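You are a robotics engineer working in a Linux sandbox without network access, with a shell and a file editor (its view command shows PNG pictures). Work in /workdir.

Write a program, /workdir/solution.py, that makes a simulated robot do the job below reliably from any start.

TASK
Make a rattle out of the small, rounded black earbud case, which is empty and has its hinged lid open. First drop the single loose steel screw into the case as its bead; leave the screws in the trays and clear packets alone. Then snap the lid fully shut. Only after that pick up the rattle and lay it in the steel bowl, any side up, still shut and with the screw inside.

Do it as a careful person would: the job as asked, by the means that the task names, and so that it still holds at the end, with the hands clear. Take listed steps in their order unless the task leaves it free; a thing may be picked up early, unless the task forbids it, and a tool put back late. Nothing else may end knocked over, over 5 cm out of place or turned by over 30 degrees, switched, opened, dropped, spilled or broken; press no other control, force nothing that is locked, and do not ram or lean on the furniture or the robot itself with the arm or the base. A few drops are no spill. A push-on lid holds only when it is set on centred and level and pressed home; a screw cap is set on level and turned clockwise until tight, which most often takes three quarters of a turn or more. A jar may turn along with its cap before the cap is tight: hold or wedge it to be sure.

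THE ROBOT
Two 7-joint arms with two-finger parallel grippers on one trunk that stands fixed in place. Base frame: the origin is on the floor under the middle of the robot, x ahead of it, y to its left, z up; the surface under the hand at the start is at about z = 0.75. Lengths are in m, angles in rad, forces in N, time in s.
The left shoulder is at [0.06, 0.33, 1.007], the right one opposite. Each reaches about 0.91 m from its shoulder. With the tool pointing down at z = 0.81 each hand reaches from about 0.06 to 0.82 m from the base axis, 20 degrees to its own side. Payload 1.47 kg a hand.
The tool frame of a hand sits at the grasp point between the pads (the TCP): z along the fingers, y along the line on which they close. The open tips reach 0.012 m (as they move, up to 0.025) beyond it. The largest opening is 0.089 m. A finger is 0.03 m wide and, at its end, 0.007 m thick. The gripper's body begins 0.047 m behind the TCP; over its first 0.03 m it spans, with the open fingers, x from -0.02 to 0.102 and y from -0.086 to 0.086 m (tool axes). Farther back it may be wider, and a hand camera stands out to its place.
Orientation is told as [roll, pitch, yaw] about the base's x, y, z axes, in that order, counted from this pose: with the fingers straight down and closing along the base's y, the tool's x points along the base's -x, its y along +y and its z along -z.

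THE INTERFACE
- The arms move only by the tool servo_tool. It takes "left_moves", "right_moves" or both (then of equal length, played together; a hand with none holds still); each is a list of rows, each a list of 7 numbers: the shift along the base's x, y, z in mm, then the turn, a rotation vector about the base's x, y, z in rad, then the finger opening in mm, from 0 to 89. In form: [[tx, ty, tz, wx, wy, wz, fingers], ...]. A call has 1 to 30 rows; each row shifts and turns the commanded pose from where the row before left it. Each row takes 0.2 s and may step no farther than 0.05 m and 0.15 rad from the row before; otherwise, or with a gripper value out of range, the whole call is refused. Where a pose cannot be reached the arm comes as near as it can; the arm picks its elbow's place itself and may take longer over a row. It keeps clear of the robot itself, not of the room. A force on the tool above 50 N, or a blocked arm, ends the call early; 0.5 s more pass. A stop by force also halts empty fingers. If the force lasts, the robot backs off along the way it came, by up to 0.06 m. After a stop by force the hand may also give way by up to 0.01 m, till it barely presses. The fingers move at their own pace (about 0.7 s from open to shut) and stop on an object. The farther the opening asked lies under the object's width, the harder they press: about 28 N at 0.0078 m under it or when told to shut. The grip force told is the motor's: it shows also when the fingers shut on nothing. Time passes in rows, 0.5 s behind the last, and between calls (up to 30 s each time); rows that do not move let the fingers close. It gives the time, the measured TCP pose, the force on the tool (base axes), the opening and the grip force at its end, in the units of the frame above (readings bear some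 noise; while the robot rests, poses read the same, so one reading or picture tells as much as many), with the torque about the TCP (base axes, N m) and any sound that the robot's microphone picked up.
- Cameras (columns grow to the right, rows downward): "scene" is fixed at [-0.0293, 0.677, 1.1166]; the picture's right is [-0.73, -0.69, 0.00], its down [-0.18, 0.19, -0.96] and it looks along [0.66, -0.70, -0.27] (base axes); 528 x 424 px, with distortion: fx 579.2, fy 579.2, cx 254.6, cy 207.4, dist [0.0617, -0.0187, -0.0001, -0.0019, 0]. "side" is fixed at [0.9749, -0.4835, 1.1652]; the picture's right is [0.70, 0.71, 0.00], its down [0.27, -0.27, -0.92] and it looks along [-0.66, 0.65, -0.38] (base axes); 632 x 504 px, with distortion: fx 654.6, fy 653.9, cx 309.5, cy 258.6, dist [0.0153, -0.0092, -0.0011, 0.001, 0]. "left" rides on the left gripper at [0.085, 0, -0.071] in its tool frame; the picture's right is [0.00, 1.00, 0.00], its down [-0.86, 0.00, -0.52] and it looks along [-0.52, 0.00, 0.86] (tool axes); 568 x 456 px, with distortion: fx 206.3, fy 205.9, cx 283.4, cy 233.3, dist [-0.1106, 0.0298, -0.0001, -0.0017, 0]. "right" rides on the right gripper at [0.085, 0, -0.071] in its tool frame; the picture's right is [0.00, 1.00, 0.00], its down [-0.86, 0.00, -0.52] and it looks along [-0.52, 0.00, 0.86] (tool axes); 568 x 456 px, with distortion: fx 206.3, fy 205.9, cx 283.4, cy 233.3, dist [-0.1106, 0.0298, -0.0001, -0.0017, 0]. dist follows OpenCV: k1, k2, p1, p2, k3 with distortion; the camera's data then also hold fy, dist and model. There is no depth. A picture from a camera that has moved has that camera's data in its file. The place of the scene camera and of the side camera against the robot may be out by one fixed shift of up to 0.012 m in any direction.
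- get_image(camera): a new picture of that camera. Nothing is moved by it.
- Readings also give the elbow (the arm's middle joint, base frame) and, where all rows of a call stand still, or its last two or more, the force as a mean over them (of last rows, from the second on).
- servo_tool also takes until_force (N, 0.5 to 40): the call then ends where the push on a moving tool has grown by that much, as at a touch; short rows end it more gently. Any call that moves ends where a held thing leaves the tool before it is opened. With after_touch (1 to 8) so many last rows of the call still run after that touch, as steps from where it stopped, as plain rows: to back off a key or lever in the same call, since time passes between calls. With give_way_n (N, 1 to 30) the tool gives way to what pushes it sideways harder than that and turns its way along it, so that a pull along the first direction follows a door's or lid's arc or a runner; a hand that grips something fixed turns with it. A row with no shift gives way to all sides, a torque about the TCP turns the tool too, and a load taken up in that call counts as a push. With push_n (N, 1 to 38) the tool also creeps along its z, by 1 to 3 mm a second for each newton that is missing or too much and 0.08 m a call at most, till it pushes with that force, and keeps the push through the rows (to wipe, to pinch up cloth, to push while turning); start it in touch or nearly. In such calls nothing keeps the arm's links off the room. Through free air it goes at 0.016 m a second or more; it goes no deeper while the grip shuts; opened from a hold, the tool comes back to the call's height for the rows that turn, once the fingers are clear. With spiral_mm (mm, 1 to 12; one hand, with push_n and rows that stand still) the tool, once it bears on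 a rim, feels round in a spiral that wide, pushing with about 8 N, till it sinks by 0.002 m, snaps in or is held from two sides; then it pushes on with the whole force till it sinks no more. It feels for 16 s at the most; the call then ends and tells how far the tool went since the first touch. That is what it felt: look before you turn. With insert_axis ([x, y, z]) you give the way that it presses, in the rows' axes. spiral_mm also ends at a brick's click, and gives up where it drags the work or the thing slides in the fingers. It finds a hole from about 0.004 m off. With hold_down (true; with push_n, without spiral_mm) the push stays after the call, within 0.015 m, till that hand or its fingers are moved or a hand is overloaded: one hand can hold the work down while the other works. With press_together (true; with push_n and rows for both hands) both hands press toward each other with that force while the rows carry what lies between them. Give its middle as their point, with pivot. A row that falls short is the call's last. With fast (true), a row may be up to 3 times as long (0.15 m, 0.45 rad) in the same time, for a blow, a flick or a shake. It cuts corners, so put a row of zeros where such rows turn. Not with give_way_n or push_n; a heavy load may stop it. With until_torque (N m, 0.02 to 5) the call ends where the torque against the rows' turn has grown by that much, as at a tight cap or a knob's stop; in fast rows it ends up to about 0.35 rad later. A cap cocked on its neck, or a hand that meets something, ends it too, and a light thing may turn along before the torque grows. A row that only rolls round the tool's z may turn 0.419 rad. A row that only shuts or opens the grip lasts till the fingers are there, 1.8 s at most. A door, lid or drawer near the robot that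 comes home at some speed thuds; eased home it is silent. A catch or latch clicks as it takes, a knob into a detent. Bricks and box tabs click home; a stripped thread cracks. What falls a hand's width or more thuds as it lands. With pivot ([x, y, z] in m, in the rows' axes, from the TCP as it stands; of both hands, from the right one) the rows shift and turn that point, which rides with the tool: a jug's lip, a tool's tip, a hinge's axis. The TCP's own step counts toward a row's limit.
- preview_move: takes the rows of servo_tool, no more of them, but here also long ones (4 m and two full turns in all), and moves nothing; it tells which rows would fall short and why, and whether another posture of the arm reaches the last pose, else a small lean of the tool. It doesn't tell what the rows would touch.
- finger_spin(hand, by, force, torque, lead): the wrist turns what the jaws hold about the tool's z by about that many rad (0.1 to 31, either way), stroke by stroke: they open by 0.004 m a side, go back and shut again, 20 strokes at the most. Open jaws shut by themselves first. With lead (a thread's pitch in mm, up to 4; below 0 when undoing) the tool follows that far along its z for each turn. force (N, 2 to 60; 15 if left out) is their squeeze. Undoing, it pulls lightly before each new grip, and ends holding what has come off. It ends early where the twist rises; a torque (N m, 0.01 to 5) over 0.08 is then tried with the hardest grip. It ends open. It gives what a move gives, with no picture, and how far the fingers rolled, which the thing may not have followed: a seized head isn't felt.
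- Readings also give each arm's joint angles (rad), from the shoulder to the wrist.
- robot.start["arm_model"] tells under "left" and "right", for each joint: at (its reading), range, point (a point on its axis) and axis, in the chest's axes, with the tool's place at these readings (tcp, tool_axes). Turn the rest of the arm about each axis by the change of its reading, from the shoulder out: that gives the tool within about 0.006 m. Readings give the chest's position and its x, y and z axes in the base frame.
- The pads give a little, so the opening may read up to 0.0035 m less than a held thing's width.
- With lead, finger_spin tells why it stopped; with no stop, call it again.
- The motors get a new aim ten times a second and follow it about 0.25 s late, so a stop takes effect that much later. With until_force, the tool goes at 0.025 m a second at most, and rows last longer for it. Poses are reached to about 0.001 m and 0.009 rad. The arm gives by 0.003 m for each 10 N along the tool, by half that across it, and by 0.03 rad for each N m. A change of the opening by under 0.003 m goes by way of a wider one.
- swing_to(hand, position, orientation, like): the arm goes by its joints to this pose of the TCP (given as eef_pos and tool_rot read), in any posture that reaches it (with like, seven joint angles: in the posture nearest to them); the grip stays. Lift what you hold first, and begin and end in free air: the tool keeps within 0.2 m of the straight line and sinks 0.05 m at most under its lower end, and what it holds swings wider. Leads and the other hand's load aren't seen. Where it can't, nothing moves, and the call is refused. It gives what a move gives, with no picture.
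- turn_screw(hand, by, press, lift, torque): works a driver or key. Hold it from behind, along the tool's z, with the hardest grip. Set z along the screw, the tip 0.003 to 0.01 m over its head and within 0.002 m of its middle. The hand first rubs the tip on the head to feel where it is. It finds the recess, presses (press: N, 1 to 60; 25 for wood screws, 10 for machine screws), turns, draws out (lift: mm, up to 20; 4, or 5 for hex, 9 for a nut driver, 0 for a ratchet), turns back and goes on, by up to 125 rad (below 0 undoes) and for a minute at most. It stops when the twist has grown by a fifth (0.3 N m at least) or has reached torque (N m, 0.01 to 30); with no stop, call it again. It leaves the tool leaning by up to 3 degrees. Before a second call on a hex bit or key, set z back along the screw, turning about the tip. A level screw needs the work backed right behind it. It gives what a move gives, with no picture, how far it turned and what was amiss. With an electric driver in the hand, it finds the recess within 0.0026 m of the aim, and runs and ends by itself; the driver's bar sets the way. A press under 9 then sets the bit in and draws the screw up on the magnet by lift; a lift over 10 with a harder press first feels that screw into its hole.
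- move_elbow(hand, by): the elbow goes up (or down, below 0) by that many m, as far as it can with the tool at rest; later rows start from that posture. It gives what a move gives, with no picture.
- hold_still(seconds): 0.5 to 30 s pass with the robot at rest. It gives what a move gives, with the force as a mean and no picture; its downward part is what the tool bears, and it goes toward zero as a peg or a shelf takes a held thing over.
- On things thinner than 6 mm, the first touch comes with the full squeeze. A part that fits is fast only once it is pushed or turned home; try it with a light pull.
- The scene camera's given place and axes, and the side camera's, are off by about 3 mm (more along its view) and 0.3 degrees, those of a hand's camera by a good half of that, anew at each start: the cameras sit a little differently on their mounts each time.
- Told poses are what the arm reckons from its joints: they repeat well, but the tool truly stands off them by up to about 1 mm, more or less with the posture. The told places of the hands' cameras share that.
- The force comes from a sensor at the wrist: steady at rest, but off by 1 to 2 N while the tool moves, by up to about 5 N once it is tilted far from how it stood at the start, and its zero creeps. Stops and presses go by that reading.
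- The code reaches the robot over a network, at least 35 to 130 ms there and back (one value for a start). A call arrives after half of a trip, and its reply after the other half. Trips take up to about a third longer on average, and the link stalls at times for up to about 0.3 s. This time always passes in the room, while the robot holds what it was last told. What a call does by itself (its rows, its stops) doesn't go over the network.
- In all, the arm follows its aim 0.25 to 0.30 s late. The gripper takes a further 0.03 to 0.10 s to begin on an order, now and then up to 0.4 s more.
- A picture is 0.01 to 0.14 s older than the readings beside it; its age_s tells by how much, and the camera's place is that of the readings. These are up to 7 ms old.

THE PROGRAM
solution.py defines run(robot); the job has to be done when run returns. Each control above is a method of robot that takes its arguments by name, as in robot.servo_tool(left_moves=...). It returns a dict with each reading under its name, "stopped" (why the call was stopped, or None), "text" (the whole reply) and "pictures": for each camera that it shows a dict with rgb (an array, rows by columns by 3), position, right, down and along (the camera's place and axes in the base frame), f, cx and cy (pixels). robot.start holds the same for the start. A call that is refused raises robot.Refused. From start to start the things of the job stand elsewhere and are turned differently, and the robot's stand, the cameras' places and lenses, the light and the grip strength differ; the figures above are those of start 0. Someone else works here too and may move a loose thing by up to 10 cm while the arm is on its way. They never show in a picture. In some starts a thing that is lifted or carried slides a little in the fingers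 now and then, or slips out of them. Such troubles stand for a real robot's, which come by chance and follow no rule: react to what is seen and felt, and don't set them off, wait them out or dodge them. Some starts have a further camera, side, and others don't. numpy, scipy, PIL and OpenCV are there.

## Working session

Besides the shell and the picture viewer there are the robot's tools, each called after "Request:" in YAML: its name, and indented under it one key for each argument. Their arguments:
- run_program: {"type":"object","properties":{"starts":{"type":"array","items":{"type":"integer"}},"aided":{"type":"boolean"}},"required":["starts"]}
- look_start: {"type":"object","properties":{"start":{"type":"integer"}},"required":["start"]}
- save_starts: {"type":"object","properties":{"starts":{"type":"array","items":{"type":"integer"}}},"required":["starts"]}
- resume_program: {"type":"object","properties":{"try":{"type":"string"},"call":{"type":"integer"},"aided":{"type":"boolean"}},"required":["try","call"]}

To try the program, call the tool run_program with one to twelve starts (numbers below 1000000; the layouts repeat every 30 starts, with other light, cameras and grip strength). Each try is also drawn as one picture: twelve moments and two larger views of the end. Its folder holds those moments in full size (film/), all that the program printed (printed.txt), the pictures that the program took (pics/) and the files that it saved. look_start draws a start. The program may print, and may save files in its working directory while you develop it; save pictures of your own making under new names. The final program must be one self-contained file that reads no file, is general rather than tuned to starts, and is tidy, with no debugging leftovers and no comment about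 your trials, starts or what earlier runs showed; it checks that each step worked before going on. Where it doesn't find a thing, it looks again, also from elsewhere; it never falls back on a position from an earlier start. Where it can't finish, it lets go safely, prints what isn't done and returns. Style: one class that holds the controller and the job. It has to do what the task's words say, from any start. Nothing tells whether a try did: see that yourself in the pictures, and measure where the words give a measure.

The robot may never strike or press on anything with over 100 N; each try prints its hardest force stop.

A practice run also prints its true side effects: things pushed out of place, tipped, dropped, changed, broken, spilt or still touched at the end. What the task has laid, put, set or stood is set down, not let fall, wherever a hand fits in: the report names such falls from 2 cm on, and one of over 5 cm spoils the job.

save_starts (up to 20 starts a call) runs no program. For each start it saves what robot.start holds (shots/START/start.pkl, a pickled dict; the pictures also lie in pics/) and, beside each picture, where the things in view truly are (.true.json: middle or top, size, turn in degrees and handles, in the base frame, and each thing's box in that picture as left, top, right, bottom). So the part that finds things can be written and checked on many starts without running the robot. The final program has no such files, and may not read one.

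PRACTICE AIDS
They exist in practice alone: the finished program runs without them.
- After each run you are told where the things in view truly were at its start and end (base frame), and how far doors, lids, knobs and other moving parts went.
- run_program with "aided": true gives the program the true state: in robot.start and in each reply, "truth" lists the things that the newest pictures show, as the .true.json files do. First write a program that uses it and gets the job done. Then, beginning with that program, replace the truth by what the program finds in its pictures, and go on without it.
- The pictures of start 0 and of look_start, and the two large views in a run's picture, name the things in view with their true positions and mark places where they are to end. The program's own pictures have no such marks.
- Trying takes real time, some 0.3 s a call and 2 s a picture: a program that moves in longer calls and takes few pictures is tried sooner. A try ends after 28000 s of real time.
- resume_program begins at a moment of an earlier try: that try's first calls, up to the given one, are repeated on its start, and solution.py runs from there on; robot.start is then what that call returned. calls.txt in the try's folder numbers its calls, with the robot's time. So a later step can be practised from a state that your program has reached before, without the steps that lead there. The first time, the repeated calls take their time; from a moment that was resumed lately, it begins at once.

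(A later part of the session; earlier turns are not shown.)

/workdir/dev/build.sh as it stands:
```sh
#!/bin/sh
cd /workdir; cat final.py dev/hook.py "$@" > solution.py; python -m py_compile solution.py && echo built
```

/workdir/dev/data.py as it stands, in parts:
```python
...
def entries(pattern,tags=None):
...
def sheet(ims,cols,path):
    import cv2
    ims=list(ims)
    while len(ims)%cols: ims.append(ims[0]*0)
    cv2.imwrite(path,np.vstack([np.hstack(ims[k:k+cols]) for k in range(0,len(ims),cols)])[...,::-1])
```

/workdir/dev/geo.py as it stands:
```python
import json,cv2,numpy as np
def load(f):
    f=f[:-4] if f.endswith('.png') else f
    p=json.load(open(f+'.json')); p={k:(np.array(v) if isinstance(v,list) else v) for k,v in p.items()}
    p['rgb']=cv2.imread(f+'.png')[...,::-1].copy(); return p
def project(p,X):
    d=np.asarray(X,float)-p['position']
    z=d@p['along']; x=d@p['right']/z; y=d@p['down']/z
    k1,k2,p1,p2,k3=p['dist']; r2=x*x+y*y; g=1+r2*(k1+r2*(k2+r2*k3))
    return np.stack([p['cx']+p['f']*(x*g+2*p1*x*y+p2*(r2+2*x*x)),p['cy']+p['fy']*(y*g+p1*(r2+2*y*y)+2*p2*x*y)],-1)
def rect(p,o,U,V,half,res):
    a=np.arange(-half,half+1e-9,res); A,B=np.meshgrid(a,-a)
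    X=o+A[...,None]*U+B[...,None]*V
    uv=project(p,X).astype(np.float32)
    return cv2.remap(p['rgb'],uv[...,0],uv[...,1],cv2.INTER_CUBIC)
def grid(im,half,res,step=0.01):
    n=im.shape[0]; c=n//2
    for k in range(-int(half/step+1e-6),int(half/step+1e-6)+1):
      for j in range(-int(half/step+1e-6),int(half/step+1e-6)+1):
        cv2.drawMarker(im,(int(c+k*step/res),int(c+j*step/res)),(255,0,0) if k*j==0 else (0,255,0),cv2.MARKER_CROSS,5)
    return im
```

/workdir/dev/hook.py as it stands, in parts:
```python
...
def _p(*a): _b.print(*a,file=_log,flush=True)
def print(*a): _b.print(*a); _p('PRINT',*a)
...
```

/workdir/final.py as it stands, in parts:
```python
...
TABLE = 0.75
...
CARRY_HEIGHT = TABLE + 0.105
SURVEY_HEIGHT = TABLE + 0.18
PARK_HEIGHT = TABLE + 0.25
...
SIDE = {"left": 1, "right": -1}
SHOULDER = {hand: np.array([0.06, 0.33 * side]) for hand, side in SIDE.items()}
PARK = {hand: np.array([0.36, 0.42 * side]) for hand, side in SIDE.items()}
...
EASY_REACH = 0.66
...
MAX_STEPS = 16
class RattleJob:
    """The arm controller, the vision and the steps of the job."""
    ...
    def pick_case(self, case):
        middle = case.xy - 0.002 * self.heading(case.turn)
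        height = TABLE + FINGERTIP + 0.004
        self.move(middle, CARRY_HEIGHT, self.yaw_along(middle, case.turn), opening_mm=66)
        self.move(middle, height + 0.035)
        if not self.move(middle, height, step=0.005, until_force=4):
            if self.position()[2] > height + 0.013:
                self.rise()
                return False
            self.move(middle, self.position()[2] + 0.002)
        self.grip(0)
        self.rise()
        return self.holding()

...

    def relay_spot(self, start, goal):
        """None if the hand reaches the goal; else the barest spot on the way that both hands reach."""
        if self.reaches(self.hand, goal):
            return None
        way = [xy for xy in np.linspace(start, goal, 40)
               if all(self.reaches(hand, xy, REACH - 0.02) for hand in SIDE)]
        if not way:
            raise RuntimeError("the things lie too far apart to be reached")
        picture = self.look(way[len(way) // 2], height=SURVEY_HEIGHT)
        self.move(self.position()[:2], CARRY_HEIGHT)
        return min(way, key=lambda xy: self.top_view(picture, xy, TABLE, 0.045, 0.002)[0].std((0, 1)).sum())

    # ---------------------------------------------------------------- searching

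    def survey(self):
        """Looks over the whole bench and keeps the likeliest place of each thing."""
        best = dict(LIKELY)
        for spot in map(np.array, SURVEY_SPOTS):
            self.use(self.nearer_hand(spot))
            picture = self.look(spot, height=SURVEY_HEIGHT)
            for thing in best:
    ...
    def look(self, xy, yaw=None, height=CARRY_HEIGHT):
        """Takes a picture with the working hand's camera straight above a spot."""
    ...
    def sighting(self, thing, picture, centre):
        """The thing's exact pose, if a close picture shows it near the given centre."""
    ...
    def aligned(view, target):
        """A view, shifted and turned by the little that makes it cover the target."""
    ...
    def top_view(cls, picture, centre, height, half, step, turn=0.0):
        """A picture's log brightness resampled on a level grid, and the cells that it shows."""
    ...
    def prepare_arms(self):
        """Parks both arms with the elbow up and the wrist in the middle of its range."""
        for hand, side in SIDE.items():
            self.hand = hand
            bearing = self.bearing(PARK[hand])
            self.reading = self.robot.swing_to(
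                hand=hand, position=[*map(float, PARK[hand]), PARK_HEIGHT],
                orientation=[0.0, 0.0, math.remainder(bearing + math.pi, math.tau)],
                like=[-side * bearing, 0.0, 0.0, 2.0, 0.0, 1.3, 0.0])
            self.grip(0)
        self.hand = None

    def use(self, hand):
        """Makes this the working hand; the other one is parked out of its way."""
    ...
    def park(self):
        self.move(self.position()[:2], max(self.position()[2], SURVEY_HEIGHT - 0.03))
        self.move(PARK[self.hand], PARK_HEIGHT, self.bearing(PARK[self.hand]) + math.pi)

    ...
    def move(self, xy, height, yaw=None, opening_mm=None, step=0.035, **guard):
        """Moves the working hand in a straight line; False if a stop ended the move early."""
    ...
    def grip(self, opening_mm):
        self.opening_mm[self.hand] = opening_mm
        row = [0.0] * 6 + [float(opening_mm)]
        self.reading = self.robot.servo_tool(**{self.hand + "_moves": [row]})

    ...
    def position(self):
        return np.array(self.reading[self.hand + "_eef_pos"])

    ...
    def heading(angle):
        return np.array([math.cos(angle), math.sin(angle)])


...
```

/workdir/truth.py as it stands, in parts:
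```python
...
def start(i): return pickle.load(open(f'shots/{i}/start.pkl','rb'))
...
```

```bash
cd /workdir; for d in runs/021_*; do echo == $d; grep -E "RES|ONCASE|PRINT|pinch>grip|pinch>touch" $d/log.txt | sed -e 's/load_screw>//' -e 's/ J .*//' -e "s/{'[lr].*//" | cut -c1-190; done
```

```text
== runs/021_start36
   ONCASE None [0.394, -0.306, 0.752] 
23 48.8 r pinch>touch_down>move [0.3937, -0.3038, 0.7752] [-0.003, -0.001, 2.707] F [-0.2, 0.2, 0.5] gap 0.0269
25 50.5 r pinch>grip [0.3938, -0.3053, 0.7751] [0.0, 0.0, 2.704] F [-2.1, -1.6, 5.9] gap 0.0179
RES (-23, -3, 90) uv -22 -4 [0.53, -0.155, 0.771] rel yaw 90 5
   ONCASE namespace(xy=array([ 0.52926228, -0.15393806]), turn=7.132954175114536, ground=0.767, inside=False) [0.53, -0.155, 0.771] 
41 73.3 r pinch>touch_down>move [0.53, -0.154, 0.793] [0.0, -0.007, -2.29] F [0.0, 0.1, 1.4] gap 0.0203
43 75.1 r pinch>grip [0.5295, -0.1534, 0.7928] [-0.003, 0.002, -2.29] F [0.3, 0.4, 2.6] gap 0.0051
RES (0, -4, 90) uv -9 -2 [0.54, -0.16, 0.762] rel yaw 88 118
   ONCASE namespace(xy=array([ 0.54023723, -0.15941522]), turn=7.108182682902941, ground=0.767, inside=True) [0.54, -0.16, 0.762] 
PRINT The rattle lies shut in the bowl.
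== runs/021_start6
   ONCASE None [0.394, -0.306, 0.752] 
23 45.5 r pinch>touch_down>move [0.3948, -0.3063, 0.7751] [-0.002, 0.002, 2.706] F [0.1, 0.0, 0.2] gap 0.0268
25 47.5 r pinch>grip [0.3951, -0.3043, 0.775] [-0.002, 0.002, 2.702] F [1.2, 1.5, 3.7] gap 0.0176
RES (-14, -12, 45) uv -10 -8 [0.536, -0.166, 0.765] rel yaw 25 55
   ONCASE namespace(xy=array([ 0.5346071 , -0.16507454]), turn=6.0517073999711455, ground=0.767, inside=True) [0.536, -0.166, 0.765] 
PRINT The rattle lies shut in the bowl.
== runs/021_start66
   ONCASE None [0.394, -0.306, 0.752] 
23 46.2 r pinch>touch_down>move [0.3935, -0.3053, 0.7749] [0.002, 0.0, 2.705] F [0.1, -0.1, 0.3] gap 0.0269
25 48.2 r pinch>grip [0.3931, -0.3058, 0.775] [0.0, 0.0, 2.703] F [-1.1, 0.1, 6.2] gap 0.0181
RES (0, -4, 90) uv 0 -5 [0.546, -0.171, 0.77] rel yaw 89 5
   ONCASE namespace(xy=array([ 0.54623916, -0.17069648]), turn=7.100425094477703, ground=0.767, inside=False) [0.546, -0.171, 0.77] 
41 71.7 r pinch>touch_down>move [0.5459, -0.171, 0.7926] [0.0, -0.002, -2.326] F [0.3, -0.4, 1.4] gap 0.0195
43 73.7 r pinch>grip [0.5462, -0.1706, 0.7921] [0.0, -0.002, -2.326] F [-0.5, 0.2, 3.0] gap 0.0061
RES (-10.8, -4, 0) uv -11 -4 [0.539, -0.163, 0.762] rel yaw 114 59
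   ONCASE namespace(xy=array([ 0.53871447, -0.16416919]), turn=7.654077342700262, ground=0.767, inside=True) [0.539, -0.163, 0.762] 
PRINT The rattle lies shut in the bowl.
== runs/021_start96
   ONCASE None [0.394, -0.306, 0.752] 
23 44.5 r pinch>touch_down>move [0.3947, -0.3058, 0.7753] [-0.002, 0.0, 2.705] F [-0.2, 0.0, 0.8] gap 0.0268
25 46.3 r pinch>grip [0.3948, -0.3047, 0.7753] [0.0, 0.003, 2.705] F [0.2, -0.6, 4.6] gap 0.018
RES (-14, -12, 45) uv -13 -12 [0.531, -0.167, 0.77] rel yaw 45 6
   ONCASE namespace(xy=array([ 0.5313131, -0.1672191]), turn=6.301762224730439, ground=0.767, inside=False) [0.531, -0.167, 0.77] 
41 69.4 r pinch>touch_down>move [0.5317, -0.1671, 0.7938] [0.004, 0.0, -3.119] F [-0.3, -0.4, 1.2] gap 0.0196
43 71.2 r pinch>grip [0.5316, -0.1673, 0.7931] [0.002, 0.002, -3.119] F [-0.1, 0.8, 2.5] gap 0.0053
RES (-3, -17, 0) uv -1 -18 [0.536, -0.184, 0.77] rel yaw 7 6
   ONCASE None [0.536, -0.184, 0.77] 
PRINT Stopped: the screw was not found.
PRINT Not done: the screw is not in the case; the lid is not shut; the rattle is not in the bowl.
```

```bash
cd /workdir && cat dev/data.py | head -40; grep -n -E "PIC|SIGHT" runs/021_start96/log.txt | sed -n 10,24p | cut -c1-160; ls runs/021_start96/pics | sed -n 9,50p | grep png | tr '\n' ' '
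```

```text
import glob,pickle,os,json,numpy as np
from geo import load
def entries(pattern,tags=None):
    out=[]
    for d in sorted(glob.glob('/workdir/runs/'+pattern)):
        if not os.path.exists(d+'/log.pkl'): continue
        L=pickle.load(open(d+'/log.pkl','rb'))
        fs=sorted(f for f in glob.glob(d+'/pics/*.png') if not os.path.basename(f).startswith('000'))
        for e,f in zip(L,fs):
            assert f.endswith(e['cam']+'.png'),(f,e['cam'])
            e['file']=f; e['run']=os.path.basename(d)
            if tags is None or e['tag'] in tags: out.append(e)
    return out
def sheet(ims,cols,path):
    import cv2
    ims=list(ims)
    while len(ims)%cols: ims.append(ims[0]*0)
    cv2.imwrite(path,np.vstack([np.hstack(ims[k:k+cols]) for k in range(0,len(ims),cols)])[...,::-1])
36:20 PIC find_for_trip>find>examine>look
37:   SIGHT screw [ 0.3945 -0.305 ] 65 score 16.87  ERR [0.5 1. ] 0
45:28 PIC load_screw>drop_screw>find_in_passing>look
46:   SIGHT case [ 0.5498 -0.1662] 318 score 0.82 True ERR [0.7 0.8] 0
52:34 PIC load_screw>drop_screw
55:36 PIC find>examine>look
56:   SIGHT case [ 0.5495 -0.1665] 318 score 0.79 True ERR [0.5 0.5] 0
58:38 PIC load_screw>screw_on_case>screw_on_case>look
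59:   SIGHT case [ 0.5492 -0.166 ] 317 score 0.79 True ERR [0.2 1. ] -1
68:46 PIC load_screw>drop_screw>find_in_passing>look
69:   SIGHT case [ 0.5492 -0.171 ] 318 score 0.83 True ERR [0.2 0. ] -1
75:52 PIC load_screw>drop_screw
78:54 PIC find>examine>look
79:   SIGHT case [ 0.551  -0.1693] 321 score 0.81 True ERR [ 1.  -0.3] 0
81:56 PIC load_screw>screw_on_case>screw_on_case>look
008_left.png 011_left.png 016_right.png 018_right.png 021_right.png 023_right.png 026_right.png 036_right.png 043_scene.png 045_right.png 047_right.png 057_right.png 065_scene.png 067_right.png 069_right.png 071_right.png 074_right.png 076_right.png 078_right.png 081_right.png 083_right.png 
```

```bash
cd /workdir && cat > dev/v_rim.py <<'E'
import sys; sys.path[:0]=['/workdir','/workdir/dev']
import numpy as np,cv2,math
from data import entries,sheet
from geo import load
import final as F
from types import SimpleNamespace as NS
class R: start={'left_finger_gap':0,'right_finger_gap':0}
J=F.RattleJob(R)
def seen(e):
    p=load(e['file']); c=np.array(e['T']['earbud case']['centre'][:2]); return J.sighting('case',p,c)
def show(a,b):
    step,half=0.0004,np.array([0.032,0.026])
    V=[J.top_view(s.picture,s.xy,F.CASE_TOP,half,step,s.turn)[0] for s in (a,b)]
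    before,now=V[0][...,2].copy(),V[1][...,2].copy(); before=J.aligned(before,now)
    gain=now-cv2.dilate(before,np.ones((3,3),np.uint8))-np.median(now-before)
    im=[np.uint8(np.clip(np.exp(v)-20,0,255)) for v in V]+[np.dstack([np.uint8(np.clip(gain*200,0,255))]*2+[np.uint8((gain>0.25)*255)])]
    return [cv2.resize(i,None,fx=2.5,fy=2.5) for i in im]
if __name__=='__main__':
    ims=[]
    for run in ('021_start96','021_start36'):
        E=entries(run); 
        for i,e in enumerate(E):
            if 'screw_on_case' in e['tag']:
                ref=[q for q in E[:i] if 'find_in_passing' in q['tag']][-1]
                ims+=show(seen(ref),seen(e))
    sheet(ims,3,'/workdir/dev/v_rim.png')
E
python dev/v_rim.py
```

```text
(no output)
```

View /workdir/dev/v_rim.png

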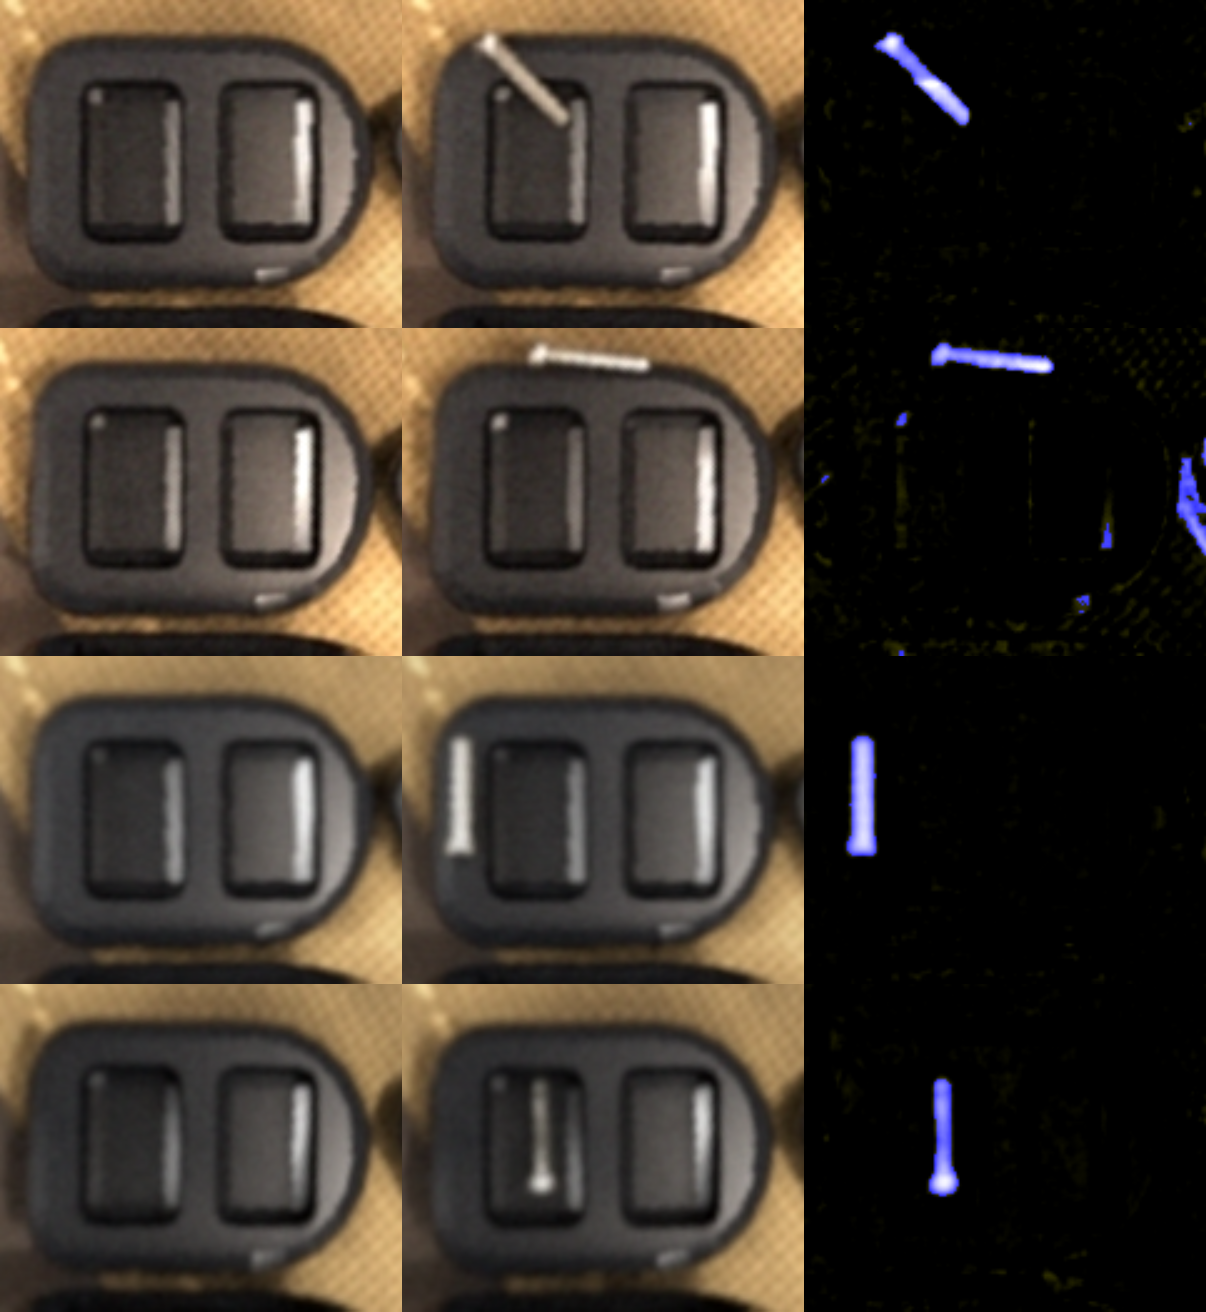

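```bash
cd /workdir && python - <<'E'
s=open('final.py').read()
old=s[s.index('            self.reading = self.robot.swing_to('):s.index('            self.grip(0)\n        self.hand = None')]
new='''            try:
                self.reading = self.robot.swing_to(
                    hand=hand, position=[*map(float, PARK[hand]), PARK_HEIGHT],
                    orientation=[0.0, 0.0, math.remainder(bearing + math.pi, math.tau)],
                    like=[-side * bearing, 0.0, 0.0, 2.0, 0.0, 1.3, 0.0])
            except self.robot.Refused:
                self.park()
'''
s=s.replace(old,new)
open('final.py','w').write(s)
E
cat > dev/x11.py <<'E'
REACH=0.62; EASY_REACH=0.58
class _X(_Dev):
    @staticmethod
    def reaches(hand,xy,reach=None): return np.linalg.norm(xy-SHOULDER[hand])<=(reach or REACH)
    def prepare_arms(s):
        def no(**k): raise s.robot.Refused('forced')
        s.robot.swing_to=no; super().prepare_arms()
    def relay_spot(s,a,b):
        r=super().relay_spot(a,b); _p('PRINT relay',r); return r
_JOB=_X
E
sh dev/build.sh dev/x11.py; python - <<'E'
import pickle,numpy as np
for s in range(30):
    d=pickle.load(open(f'/workdir/shots/{s}/start.pkl','rb')); print(s,np.round(d['right_joint angles'],1).tolist(),end=' | ') if d['right_joint angles'][0]<0.5 or d['right_joint angles'][6]>0 else None
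E
```

```text
built
6 [-1.1, -0.2, 0.8, 2.1, 0.2, 1.2, 2.7] | 13 [-1.0, -0.1, 0.7, 2.1, 0.1, 1.2, 2.9] | 19 [-0.9, 0.7, 1.5, 1.6, -0.7, 1.5, -2.5] | 24 [-1.0, 0.7, 1.4, 1.7, -0.7, 1.4, -2.6] | 
```

Request:
run_program:
  starts: [0,5,9,12]
  aided: true

```text
start 0: the program ran to its end; ended at 111 s after 62 calls; force stops 0; side effects: none; picture: runs/022_start0/film.png
truly, at the start (base frame, m): screw middle [0.532, 0.034, 0.752], turned 43.0 degrees; earbud case middle [0.599, -0.117, 0.76], turned -42.0 degrees; earbud case lid middle [0.62, -0.094, 0.789], turned to 100.0 degrees (shut 0.0, open 100.0); steel bowl middle [0.59, 0.33, 0.773], turned 149.0 degrees; blanking plate middle [0.654, 0.024, 0.768], turned 180.0 degrees; black phone middle [0.699, -0.149, 0.759], turned -71.0 degrees
truly, at the end (base frame, m): screw middle [0.591, -0.113, 0.761], turned 49.0 degrees; earbud case middle [0.601, -0.117, 0.76], turned -41.0 degrees; earbud case lid middle [0.6, -0.118, 0.774], turned to -0.0 degrees (shut 0.0, open 100.0); steel bowl middle [0.59, 0.33, 0.773], turned 149.0 degrees; jute sacking middle [0.723, -0.344, 0.76], its own corners [[0.52, -0.113, 0.753], [0.619, -0.646, 0.752], [0.949, -0.586, 0.754], [0.846, -0.077, 0.754]], 70% lying open; clear wrapper middle [0.734, 0.425, 0.754], its own corners [[0.763, 0.368, 0.752], [0.78, 0.467, 0.752], [0.71, 0.483, 0.755], [0.685, 0.386, 0.752]], 98% lying open
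truly, parts that move: earbud case lid turns from 0 (shut) to 100 (open) degrees: 100 at the start, -0 to 100 on the way, -0 at the end; piano switch rocker turns from 0 (shut) to 10 (open) degrees: 0 at the start, 0 to 0 on the way, 0 at the end
Stopped: the things lie too far apart to be reached.
Not done: the rattle is not in the bowl.

start 5: the program ran to its end; ended at 173 s after 96 calls; force stops 0; side effects: none; picture: runs/022_start5/film.png
truly, at the start (base frame, m): screw middle [0.35, 0.082, 0.752], turned -8.0 degrees; earbud case middle [0.499, -0.167, 0.76], turned -42.0 degrees; earbud case lid middle [0.52, -0.144, 0.789], turned to 100.0 degrees (shut 0.0, open 100.0); steel bowl middle [0.445, 0.21, 0.773], turned -86.0 degrees; blanking plate middle [0.554, -0.026, 0.768], turned 180.0 degrees; blanking plate middle [0.618, -0.015, 0.782], turned -97.0 degrees; blanking plate middle [0.603, -0.023, 0.766], turned 37.0 degrees; blanking plate middle [0.606, -0.05, 0.765], turned -180.0 degrees; blanking plate middle [0.642, -0.011, 0.764], turned -97.0 degrees; green bottle cap middle [0.591, -0.088, 0.762], turned -90.0 degrees; fennel sachet middle [0.605, -0.089, 0.754], its own corners [[0.564, -0.054, 0.754], [0.564, -0.124, 0.754], [0.645, -0.124, 0.754], [0.645, -0.054, 0.754]], 100% lying open; blanking plate middle [0.676, -0.039, 0.774], turned 152.0 degrees; black phone middle [0.599, -0.199, 0.759], turned -71.0 degrees; socket insert middle [0.671, -0.028, 0.76], turned 7.0 degrees; piano switch rocker middle [0.729, 0.173, 0.771], turned to 0.0 degrees (shut 0.0, open 10.0); wrapped piano switch middle [0.729, 0.173, 0.761], turned 105.0 degrees
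truly, at the end (base frame, m): screw middle [0.444, 0.199, 0.765], turned 0.0 degrees; earbud case middle [0.444, 0.211, 0.764], turned 92.0 degrees; earbud case lid middle [0.445, 0.211, 0.778], turned to -0.0 degrees (shut 0.0, open 100.0); steel bowl middle [0.445, 0.21, 0.773], turned -86.0 degrees; green card scrap middle [0.61, 0.484, 0.753], its own corners [[0.581, 0.5, 0.753], [0.616, 0.451, 0.753], [0.639, 0.468, 0.752], [0.604, 0.516, 0.754]], 100% lying open; jute sacking middle [0.623, -0.394, 0.76], its own corners [[0.42, -0.163, 0.753], [0.518, -0.696, 0.752], [0.849, -0.636, 0.754], [0.746, -0.127, 0.754]], 70% lying open; clear wrapper middle [0.634, 0.375, 0.754], its own corners [[0.663, 0.318, 0.752], [0.68, 0.417, 0.752], [0.61, 0.433, 0.755], [0.585, 0.336, 0.752]], 98% lying open; black phone middle [0.6, -0.2, 0.759], turned -70.0 degrees; clear wrapper middle [0.698, 0.561, 0.755], its own corners [[0.652, 0.536, 0.752], [0.726, 0.518, 0.764], [0.745, 0.582, 0.752], [0.667, 0.605, 0.754]], 95% lying open
truly, parts that move: earbud case lid turns from 0 (shut) to 100 (open) degrees: 100 at the start, -0 to 100 on the way, -0 at the end; piano switch rocker turns from 0 (shut) to 10 (open) degrees: 0 at the start, 0 to 0 on the way, 0 at the end
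The rattle lies shut in the bowl.

start 9: the program ran to its end; ended at 171 s after 96 calls; force stops 0; side effects: cover was pushed out of place; picture: runs/022_start9/film.png
truly, at the start (base frame, m): screw middle [0.441, -0.189, 0.752], turned -10.0 degrees; earbud case middle [0.549, -0.117, 0.76], turned -42.0 degrees; earbud case lid middle [0.57, -0.094, 0.789], turned to 100.0 degrees (shut 0.0, open 100.0); steel bowl middle [0.552, 0.264, 0.773], turned -71.0 degrees; blanking plate middle [0.604, 0.024, 0.768], turned 180.0 degrees; blanking plate middle [0.668, 0.035, 0.782], turned -97.0 degrees; blanking plate middle [0.653, 0.027, 0.766], turned 37.0 degrees; blanking plate middle [0.656, 0.0, 0.765], turned -180.0 degrees; green bottle cap middle [0.641, -0.038, 0.762], turned -90.0 degrees; blanking plate middle [0.692, 0.039, 0.764], turned -97.0 degrees; black phone middle [0.649, -0.149, 0.759], turned -71.0 degrees; fennel sachet middle [0.655, -0.039, 0.754], its own corners [[0.614, -0.004, 0.754], [0.614, -0.074, 0.754], [0.695, -0.074, 0.754], [0.695, -0.004, 0.754]], 100% lying open; blanking plate middle [0.726, 0.011, 0.774], turned 152.0 degrees; jute sacking middle [0.674, -0.344, 0.76], its own corners [[0.472, -0.115, 0.753], [0.569, -0.646, 0.752], [0.899, -0.586, 0.754], [0.796, -0.077, 0.754]], 70% lying open; socket insert middle [0.721, 0.022, 0.76], turned 7.0 degrees; piano switch rocker middle [0.779, 0.223, 0.771], turned to 0.0 degrees (shut 0.0, open 10.0)
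truly, at the end (base frame, m): screw middle [0.55, 0.255, 0.765], turned -1.0 degrees; earbud case middle [0.551, 0.265, 0.764], turned 90.0 degrees; earbud case lid middle [0.552, 0.265, 0.778], turned to -0.0 degrees (shut 0.0, open 100.0); steel bowl middle [0.552, 0.264, 0.773], turned -71.0 degrees; jute sacking middle [0.674, -0.344, 0.76], its own corners [[0.471, -0.113, 0.753], [0.569, -0.646, 0.752], [0.899, -0.586, 0.754], [0.796, -0.077, 0.754]], 70% lying open; green card scrap middle [0.66, 0.534, 0.753], its own corners [[0.631, 0.55, 0.753], [0.666, 0.501, 0.753], [0.689, 0.518, 0.752], [0.654, 0.566, 0.754]], 100% lying open; clear wrapper middle [0.684, 0.425, 0.754], its own corners [[0.713, 0.368, 0.752], [0.73, 0.467, 0.752], [0.66, 0.483, 0.755], [0.635, 0.386, 0.752]], 98% lying open
truly, parts that move: earbud case lid turns from 0 (shut) to 100 (open) degrees: 100 at the start, -0 to 100 on the way, -0 at the end; piano switch rocker turns from 0 (shut) to 10 (open) degrees: 0 at the start, 0 to 0 on the way, 0 at the end
The rattle lies shut in the bowl.

start 12: the program ran to its end; ended at 177 s after 96 calls; force stops 0; side effects: none; picture: runs/022_start12/film.png
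truly, at the start (base frame, m): screw middle [0.386, 0.097, 0.752], turned -168.0 degrees; earbud case middle [0.549, -0.117, 0.76], turned -42.0 degrees; earbud case lid middle [0.57, -0.094, 0.789], turned to 100.0 degrees (shut 0.0, open 100.0); steel bowl middle [0.489, 0.241, 0.773], turned 16.0 degrees; blanking plate middle [0.604, 0.024, 0.768], turned 180.0 degrees; black phone middle [0.649, -0.149, 0.759], turned -71.0 degrees; blanking plate middle [0.668, 0.035, 0.782], turned -97.0 degrees; blanking plate middle [0.653, 0.027, 0.766], turned 37.0 degrees; blanking plate middle [0.656, 0.0, 0.765], turned -180.0 degrees; green bottle cap middle [0.641, -0.038, 0.762], turned -90.0 degrees; jute sacking middle [0.674, -0.344, 0.76], its own corners [[0.472, -0.115, 0.753], [0.569, -0.646, 0.752], [0.899, -0.586, 0.754], [0.796, -0.077, 0.754]], 70% lying open; blanking plate middle [0.692, 0.039, 0.764], turned -97.0 degrees; fennel sachet middle [0.655, -0.039, 0.754], its own corners [[0.614, -0.004, 0.754], [0.614, -0.074, 0.754], [0.695, -0.074, 0.754], [0.695, -0.004, 0.754]], 100% lying open
truly, at the end (base frame, m): screw middle [0.494, 0.224, 0.765], turned -179.0 degrees; earbud case middle [0.491, 0.239, 0.764], turned 97.0 degrees; earbud case lid middle [0.491, 0.24, 0.778], turned to 0.0 degrees (shut 0.0, open 100.0); steel bowl middle [0.489, 0.241, 0.773], turned 16.0 degrees; jute sacking middle [0.673, -0.344, 0.76], its own corners [[0.47, -0.113, 0.753], [0.569, -0.646, 0.752], [0.899, -0.586, 0.754], [0.796, -0.077, 0.754]], 70% lying open; green card scrap middle [0.66, 0.534, 0.753], its own corners [[0.631, 0.55, 0.753], [0.666, 0.501, 0.753], [0.689, 0.518, 0.752], [0.654, 0.566, 0.754]], 100% lying open; clear wrapper middle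 [0.684, 0.425, 0.754], its own corners [[0.713, 0.368, 0.752], [0.73, 0.467, 0.752], [0.66, 0.483, 0.755], [0.635, 0.386, 0.752]], 98% lying open
truly, parts that move: earbud case lid turns from 0 (shut) to 100 (open) degrees: 100 at the start, -0 to 100 on the way, 0 at the end; piano switch rocker turns from 0 (shut) to 10 (open) degrees: 0 at the start, 0 to 0 on the way, 0 at the end
The rattle lies shut in the bowl.
```

```bash
cd /workdir; grep -h "relay" runs/022_*/log.txt | grep PRINT | grep -v None; grep -A30 "PRINT relay \[" runs/022_start9/log.txt | sed -e 's/ J .*\] \[/ [/' -e 's/ J .*//' | cut -c1-210 | grep -v PIC | head -30
```

```text
PRINT relay [ 0.53607692 -0.035     ]
PRINT relay [0.47152564 0.02669872]
PRINT relay [ 0.55146154 -0.01      ]
PRINT relay [ 0.55146154 -0.01      ]
64 111.9 r carry_rattle>pick_case>move [0.5501, -0.1154, 0.8554] [-0.005, -0.002, 2.445] F [-0.2, 0.2, 0.0] gap 0.066
65 112.9 r carry_rattle>pick_case>move [0.5498, -0.1161, 0.8143] [0.002, -0.003, 2.445] F [0.2, 0.0, 0.3] gap 0.0664
66 115.1 r carry_rattle>pick_case>move [0.5494, -0.1158, 0.7786] [0.002, 0.005, 2.445] F [-0.1, 0.3, 0.2] gap 0.066
67 116.8 r carry_rattle>pick_case>grip [0.5494, -0.1158, 0.7788] [0.002, 0.007, 2.445] F [-0.2, -0.1, -0.1] gap 0.0424
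68 118.5 r carry_rattle>pick_case>rise>move [0.5488, -0.1153, 0.8552] [0.0, -0.002, 2.445] F [0.0, 0.0, -0.8] gap 0.0424
69 119.9 r carry_rattle>put_down>move [0.5527, -0.0109, 0.8554] [-0.007, 0.002, 2.441] F [0.1, -0.7, -0.3] gap 0.0424
70 126.3 r carry_rattle>put_down>touch_down>move [0.5523, -0.0109, 0.7771] [0.002, -0.001, 2.443] F [-0.2, 0.0, 0.7] gap 0.0424 ['stopped in row 29 (right hand): the force on the tool changed by as much as was 
71 127.3 r carry_rattle>put_down>let_go>grip [0.5524, -0.0108, 0.7776] [0.0, -0.001, 2.443] F [-0.5, -0.2, 1.2] gap 0.0504
72 129.1 r put_down>let_go>rise>move [0.5516, -0.0101, 0.8546] [0.0, -0.001, 2.443] F [-0.5, 0.0, -0.3] gap 0.0504
73 131.7 r find>examine>look>move [0.4812, -0.0573, 0.8546] [0.002, 0.004, -2.564] F [-0.5, -0.1, -0.1] gap 0.0504
   SIGHT case [ 0.5528 -0.0126] 319 score 0.84 False ERR [-0.2 -0.6] -1
75 133.4 r use_hand_at>use>park>move [0.4806, -0.0577, 0.8999] [0.004, -0.005, -2.566] F [0.0, 0.1, -0.3] gap 0.0504
76 136.6 r use_hand_at>use>park>move [0.3594, -0.4199, 0.9994] [-0.01, 0.0, 2.848] F [-0.1, -0.1, -0.1] gap 0.0504
77 139.3 l find>examine>look>move [0.4675, 0.2745, 0.856] [0.004, 0.0, 3.009] F [0.1, 0.2, -0.2] gap 0.0
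   SIGHT bowl [0.552 0.263] 0 score 0.58  ERR [-0. -1.] 71
79 141.4 l find>examine>look>move [0.4828, 0.0365, 0.8556] [-0.005, -0.004, 2.532] F [0.5, 0.3, -0.2] gap 0.0
   SIGHT case [ 0.5535 -0.0126] 320 score 0.75 False ERR [ 0.5 -0.6] 0
PRINT relay None
81 143.4 l carry_rattle>pick_case>move [0.5514, -0.0115, 0.8544] [-0.002, 0.0, 2.442] F [-0.2, 0.0, -0.2] gap 0.066
82 144.5 l carry_rattle>pick_case>move [0.5524, -0.0113, 0.8147] [-0.002, 0.002, 2.444] F [0.0, -0.1, -0.2] gap 0.066
83 146.7 l carry_rattle>pick_case>move [0.5527, -0.0119, 0.7787] [0.007, 0.0, 2.443] F [0.1, 0.1, 0.0] gap 0.066
84 147.9 l carry_rattle>pick_case>grip [0.5527, -0.0118, 0.7801] [0.005, 0.004, 2.442] F [0.0, -0.7, 2.5] gap 0.042
85 150.3 l carry_rattle>pick_case>rise>move [0.5526, -0.0118, 0.8527] [0.003, -0.005, 2.442] F [0.1, 0.1, -0.4] gap 0.042
86 154.5 l lay_in_bowl>find_in_passing>look>move [0.5529, 0.1775, 0.8544] [-0.004, -0.002, -1.571] F [-0.1, 0.0, -0.6] gap 0.042
   SIGHT bowl [0.551 0.264] 0 score 0.63  ERR [-1.  0.] 71
88 155.8 l carry_rattle>lay_in_bowl>move [0.5509, 0.263, 0.8548] [0.003, 0.004, -1.566] F [0.1, -0.1, -0.4] gap 0.042
```

View /workdir/runs/022_start9/film.png

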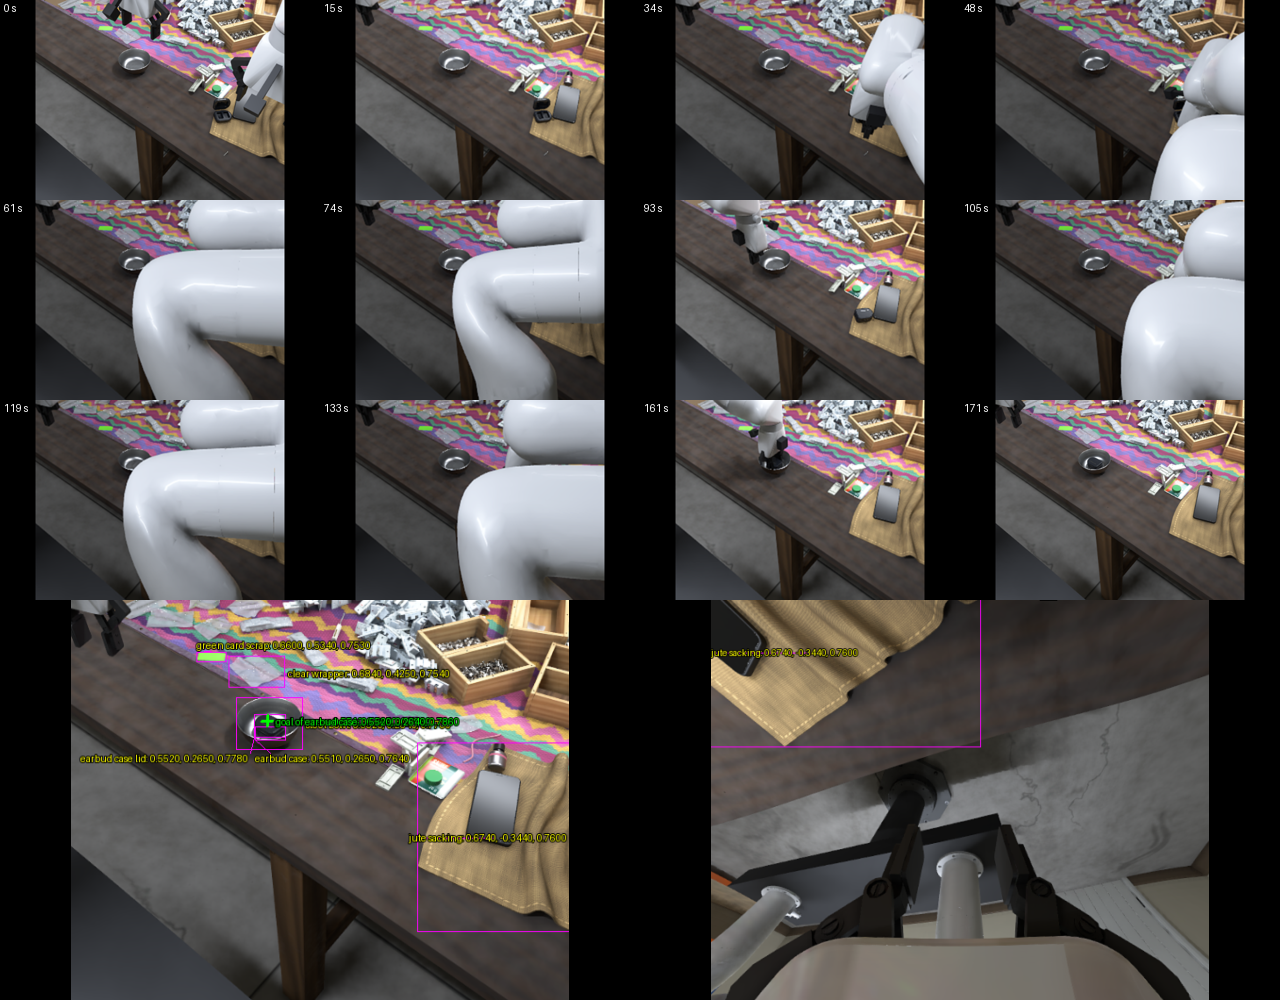

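```bash
cd /workdir && python - <<'E'
s=open('final.py').read()
old=s[s.index('    def relay_spot('):s.index('    # ---------------------------------------------------------------- searching')]
new='''    def relay_spot(self, start, goal):
        """None if the hand reaches the goal; else the barest spot by the way that both hands reach."""
        if self.reaches(self.hand, goal):
            return None
        spots = [xy - (nearer, 0) for xy in np.linspace(start, goal, 30) for nearer in (0, 0.04, 0.08)]
        spots = [xy for xy in spots if all(self.reaches(hand, xy, REACH - 0.02) for hand in SIDE)]
        if not spots:
            raise RuntimeError("the things lie too far apart to be reached")
        picture = self.look(np.mean(spots, 0), height=SURVEY_HEIGHT)
        self.move(self.position()[:2], CARRY_HEIGHT)
        return min(spots, key=lambda xy: self.top_view(picture, xy, TABLE, 0.07, 0.002)[0].std((0, 1)).sum())

'''
s=s.replace(old,new)
open('final.py','w').write(s)
E
cat > dev/x12.py <<'E'
import random
REACH=0.62; EASY_REACH=0.58; MAX_STEPS=24
class _X(_Dev):
    left=3
    @staticmethod
    def reaches(hand,xy,reach=None): return np.linalg.norm(xy-SHOULDER[hand])<=(reach or REACH)
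    def relay_spot(s,a,b):
        r=super().relay_spot(a,b); _p('PRINT relay',r); return r
    def find_in_passing(s,thing):
        if thing!='bowl' or s.left==0: return super().find_in_passing(thing)
        T=s.robot.T; s.left-=1; xy=s.position()[:2]; yaw=s.reading[s.hand+'_tool_rot'][2]
        # tilt about the finger's width (case on its long side) or about the closing axis (on its end)
        ax=s.heading(yaw+(math.pi/2 if s.left==1 else 0)); t=1.0*(1 if s.left else -1)
        if s.left==1: t=-1.0
        s.reading=s.robot.servo_tool(**{s.hand+'_moves':[[0,0,0,t/8*ax[0],t/8*ax[1],0,0]]*8})
        s.grip(60)
        s.reading=s.robot.servo_tool(**{s.hand+'_moves':[[0,0,0,-t/8*ax[0],-t/8*ax[1],0,60]]*8})
        s.grip(0); s.robot.get_image(camera='scene'); c=T['earbud case']
        _p('RES',s.left,'fell by',np.round(1000*(c['centre'][:2]-xy)),c['centre'],c.get('tilt'),'lid',T['earbud case lid']['now'])
        return None
_JOB=_X
E
sh dev/build.sh dev/x12.py
```

```text
built
```

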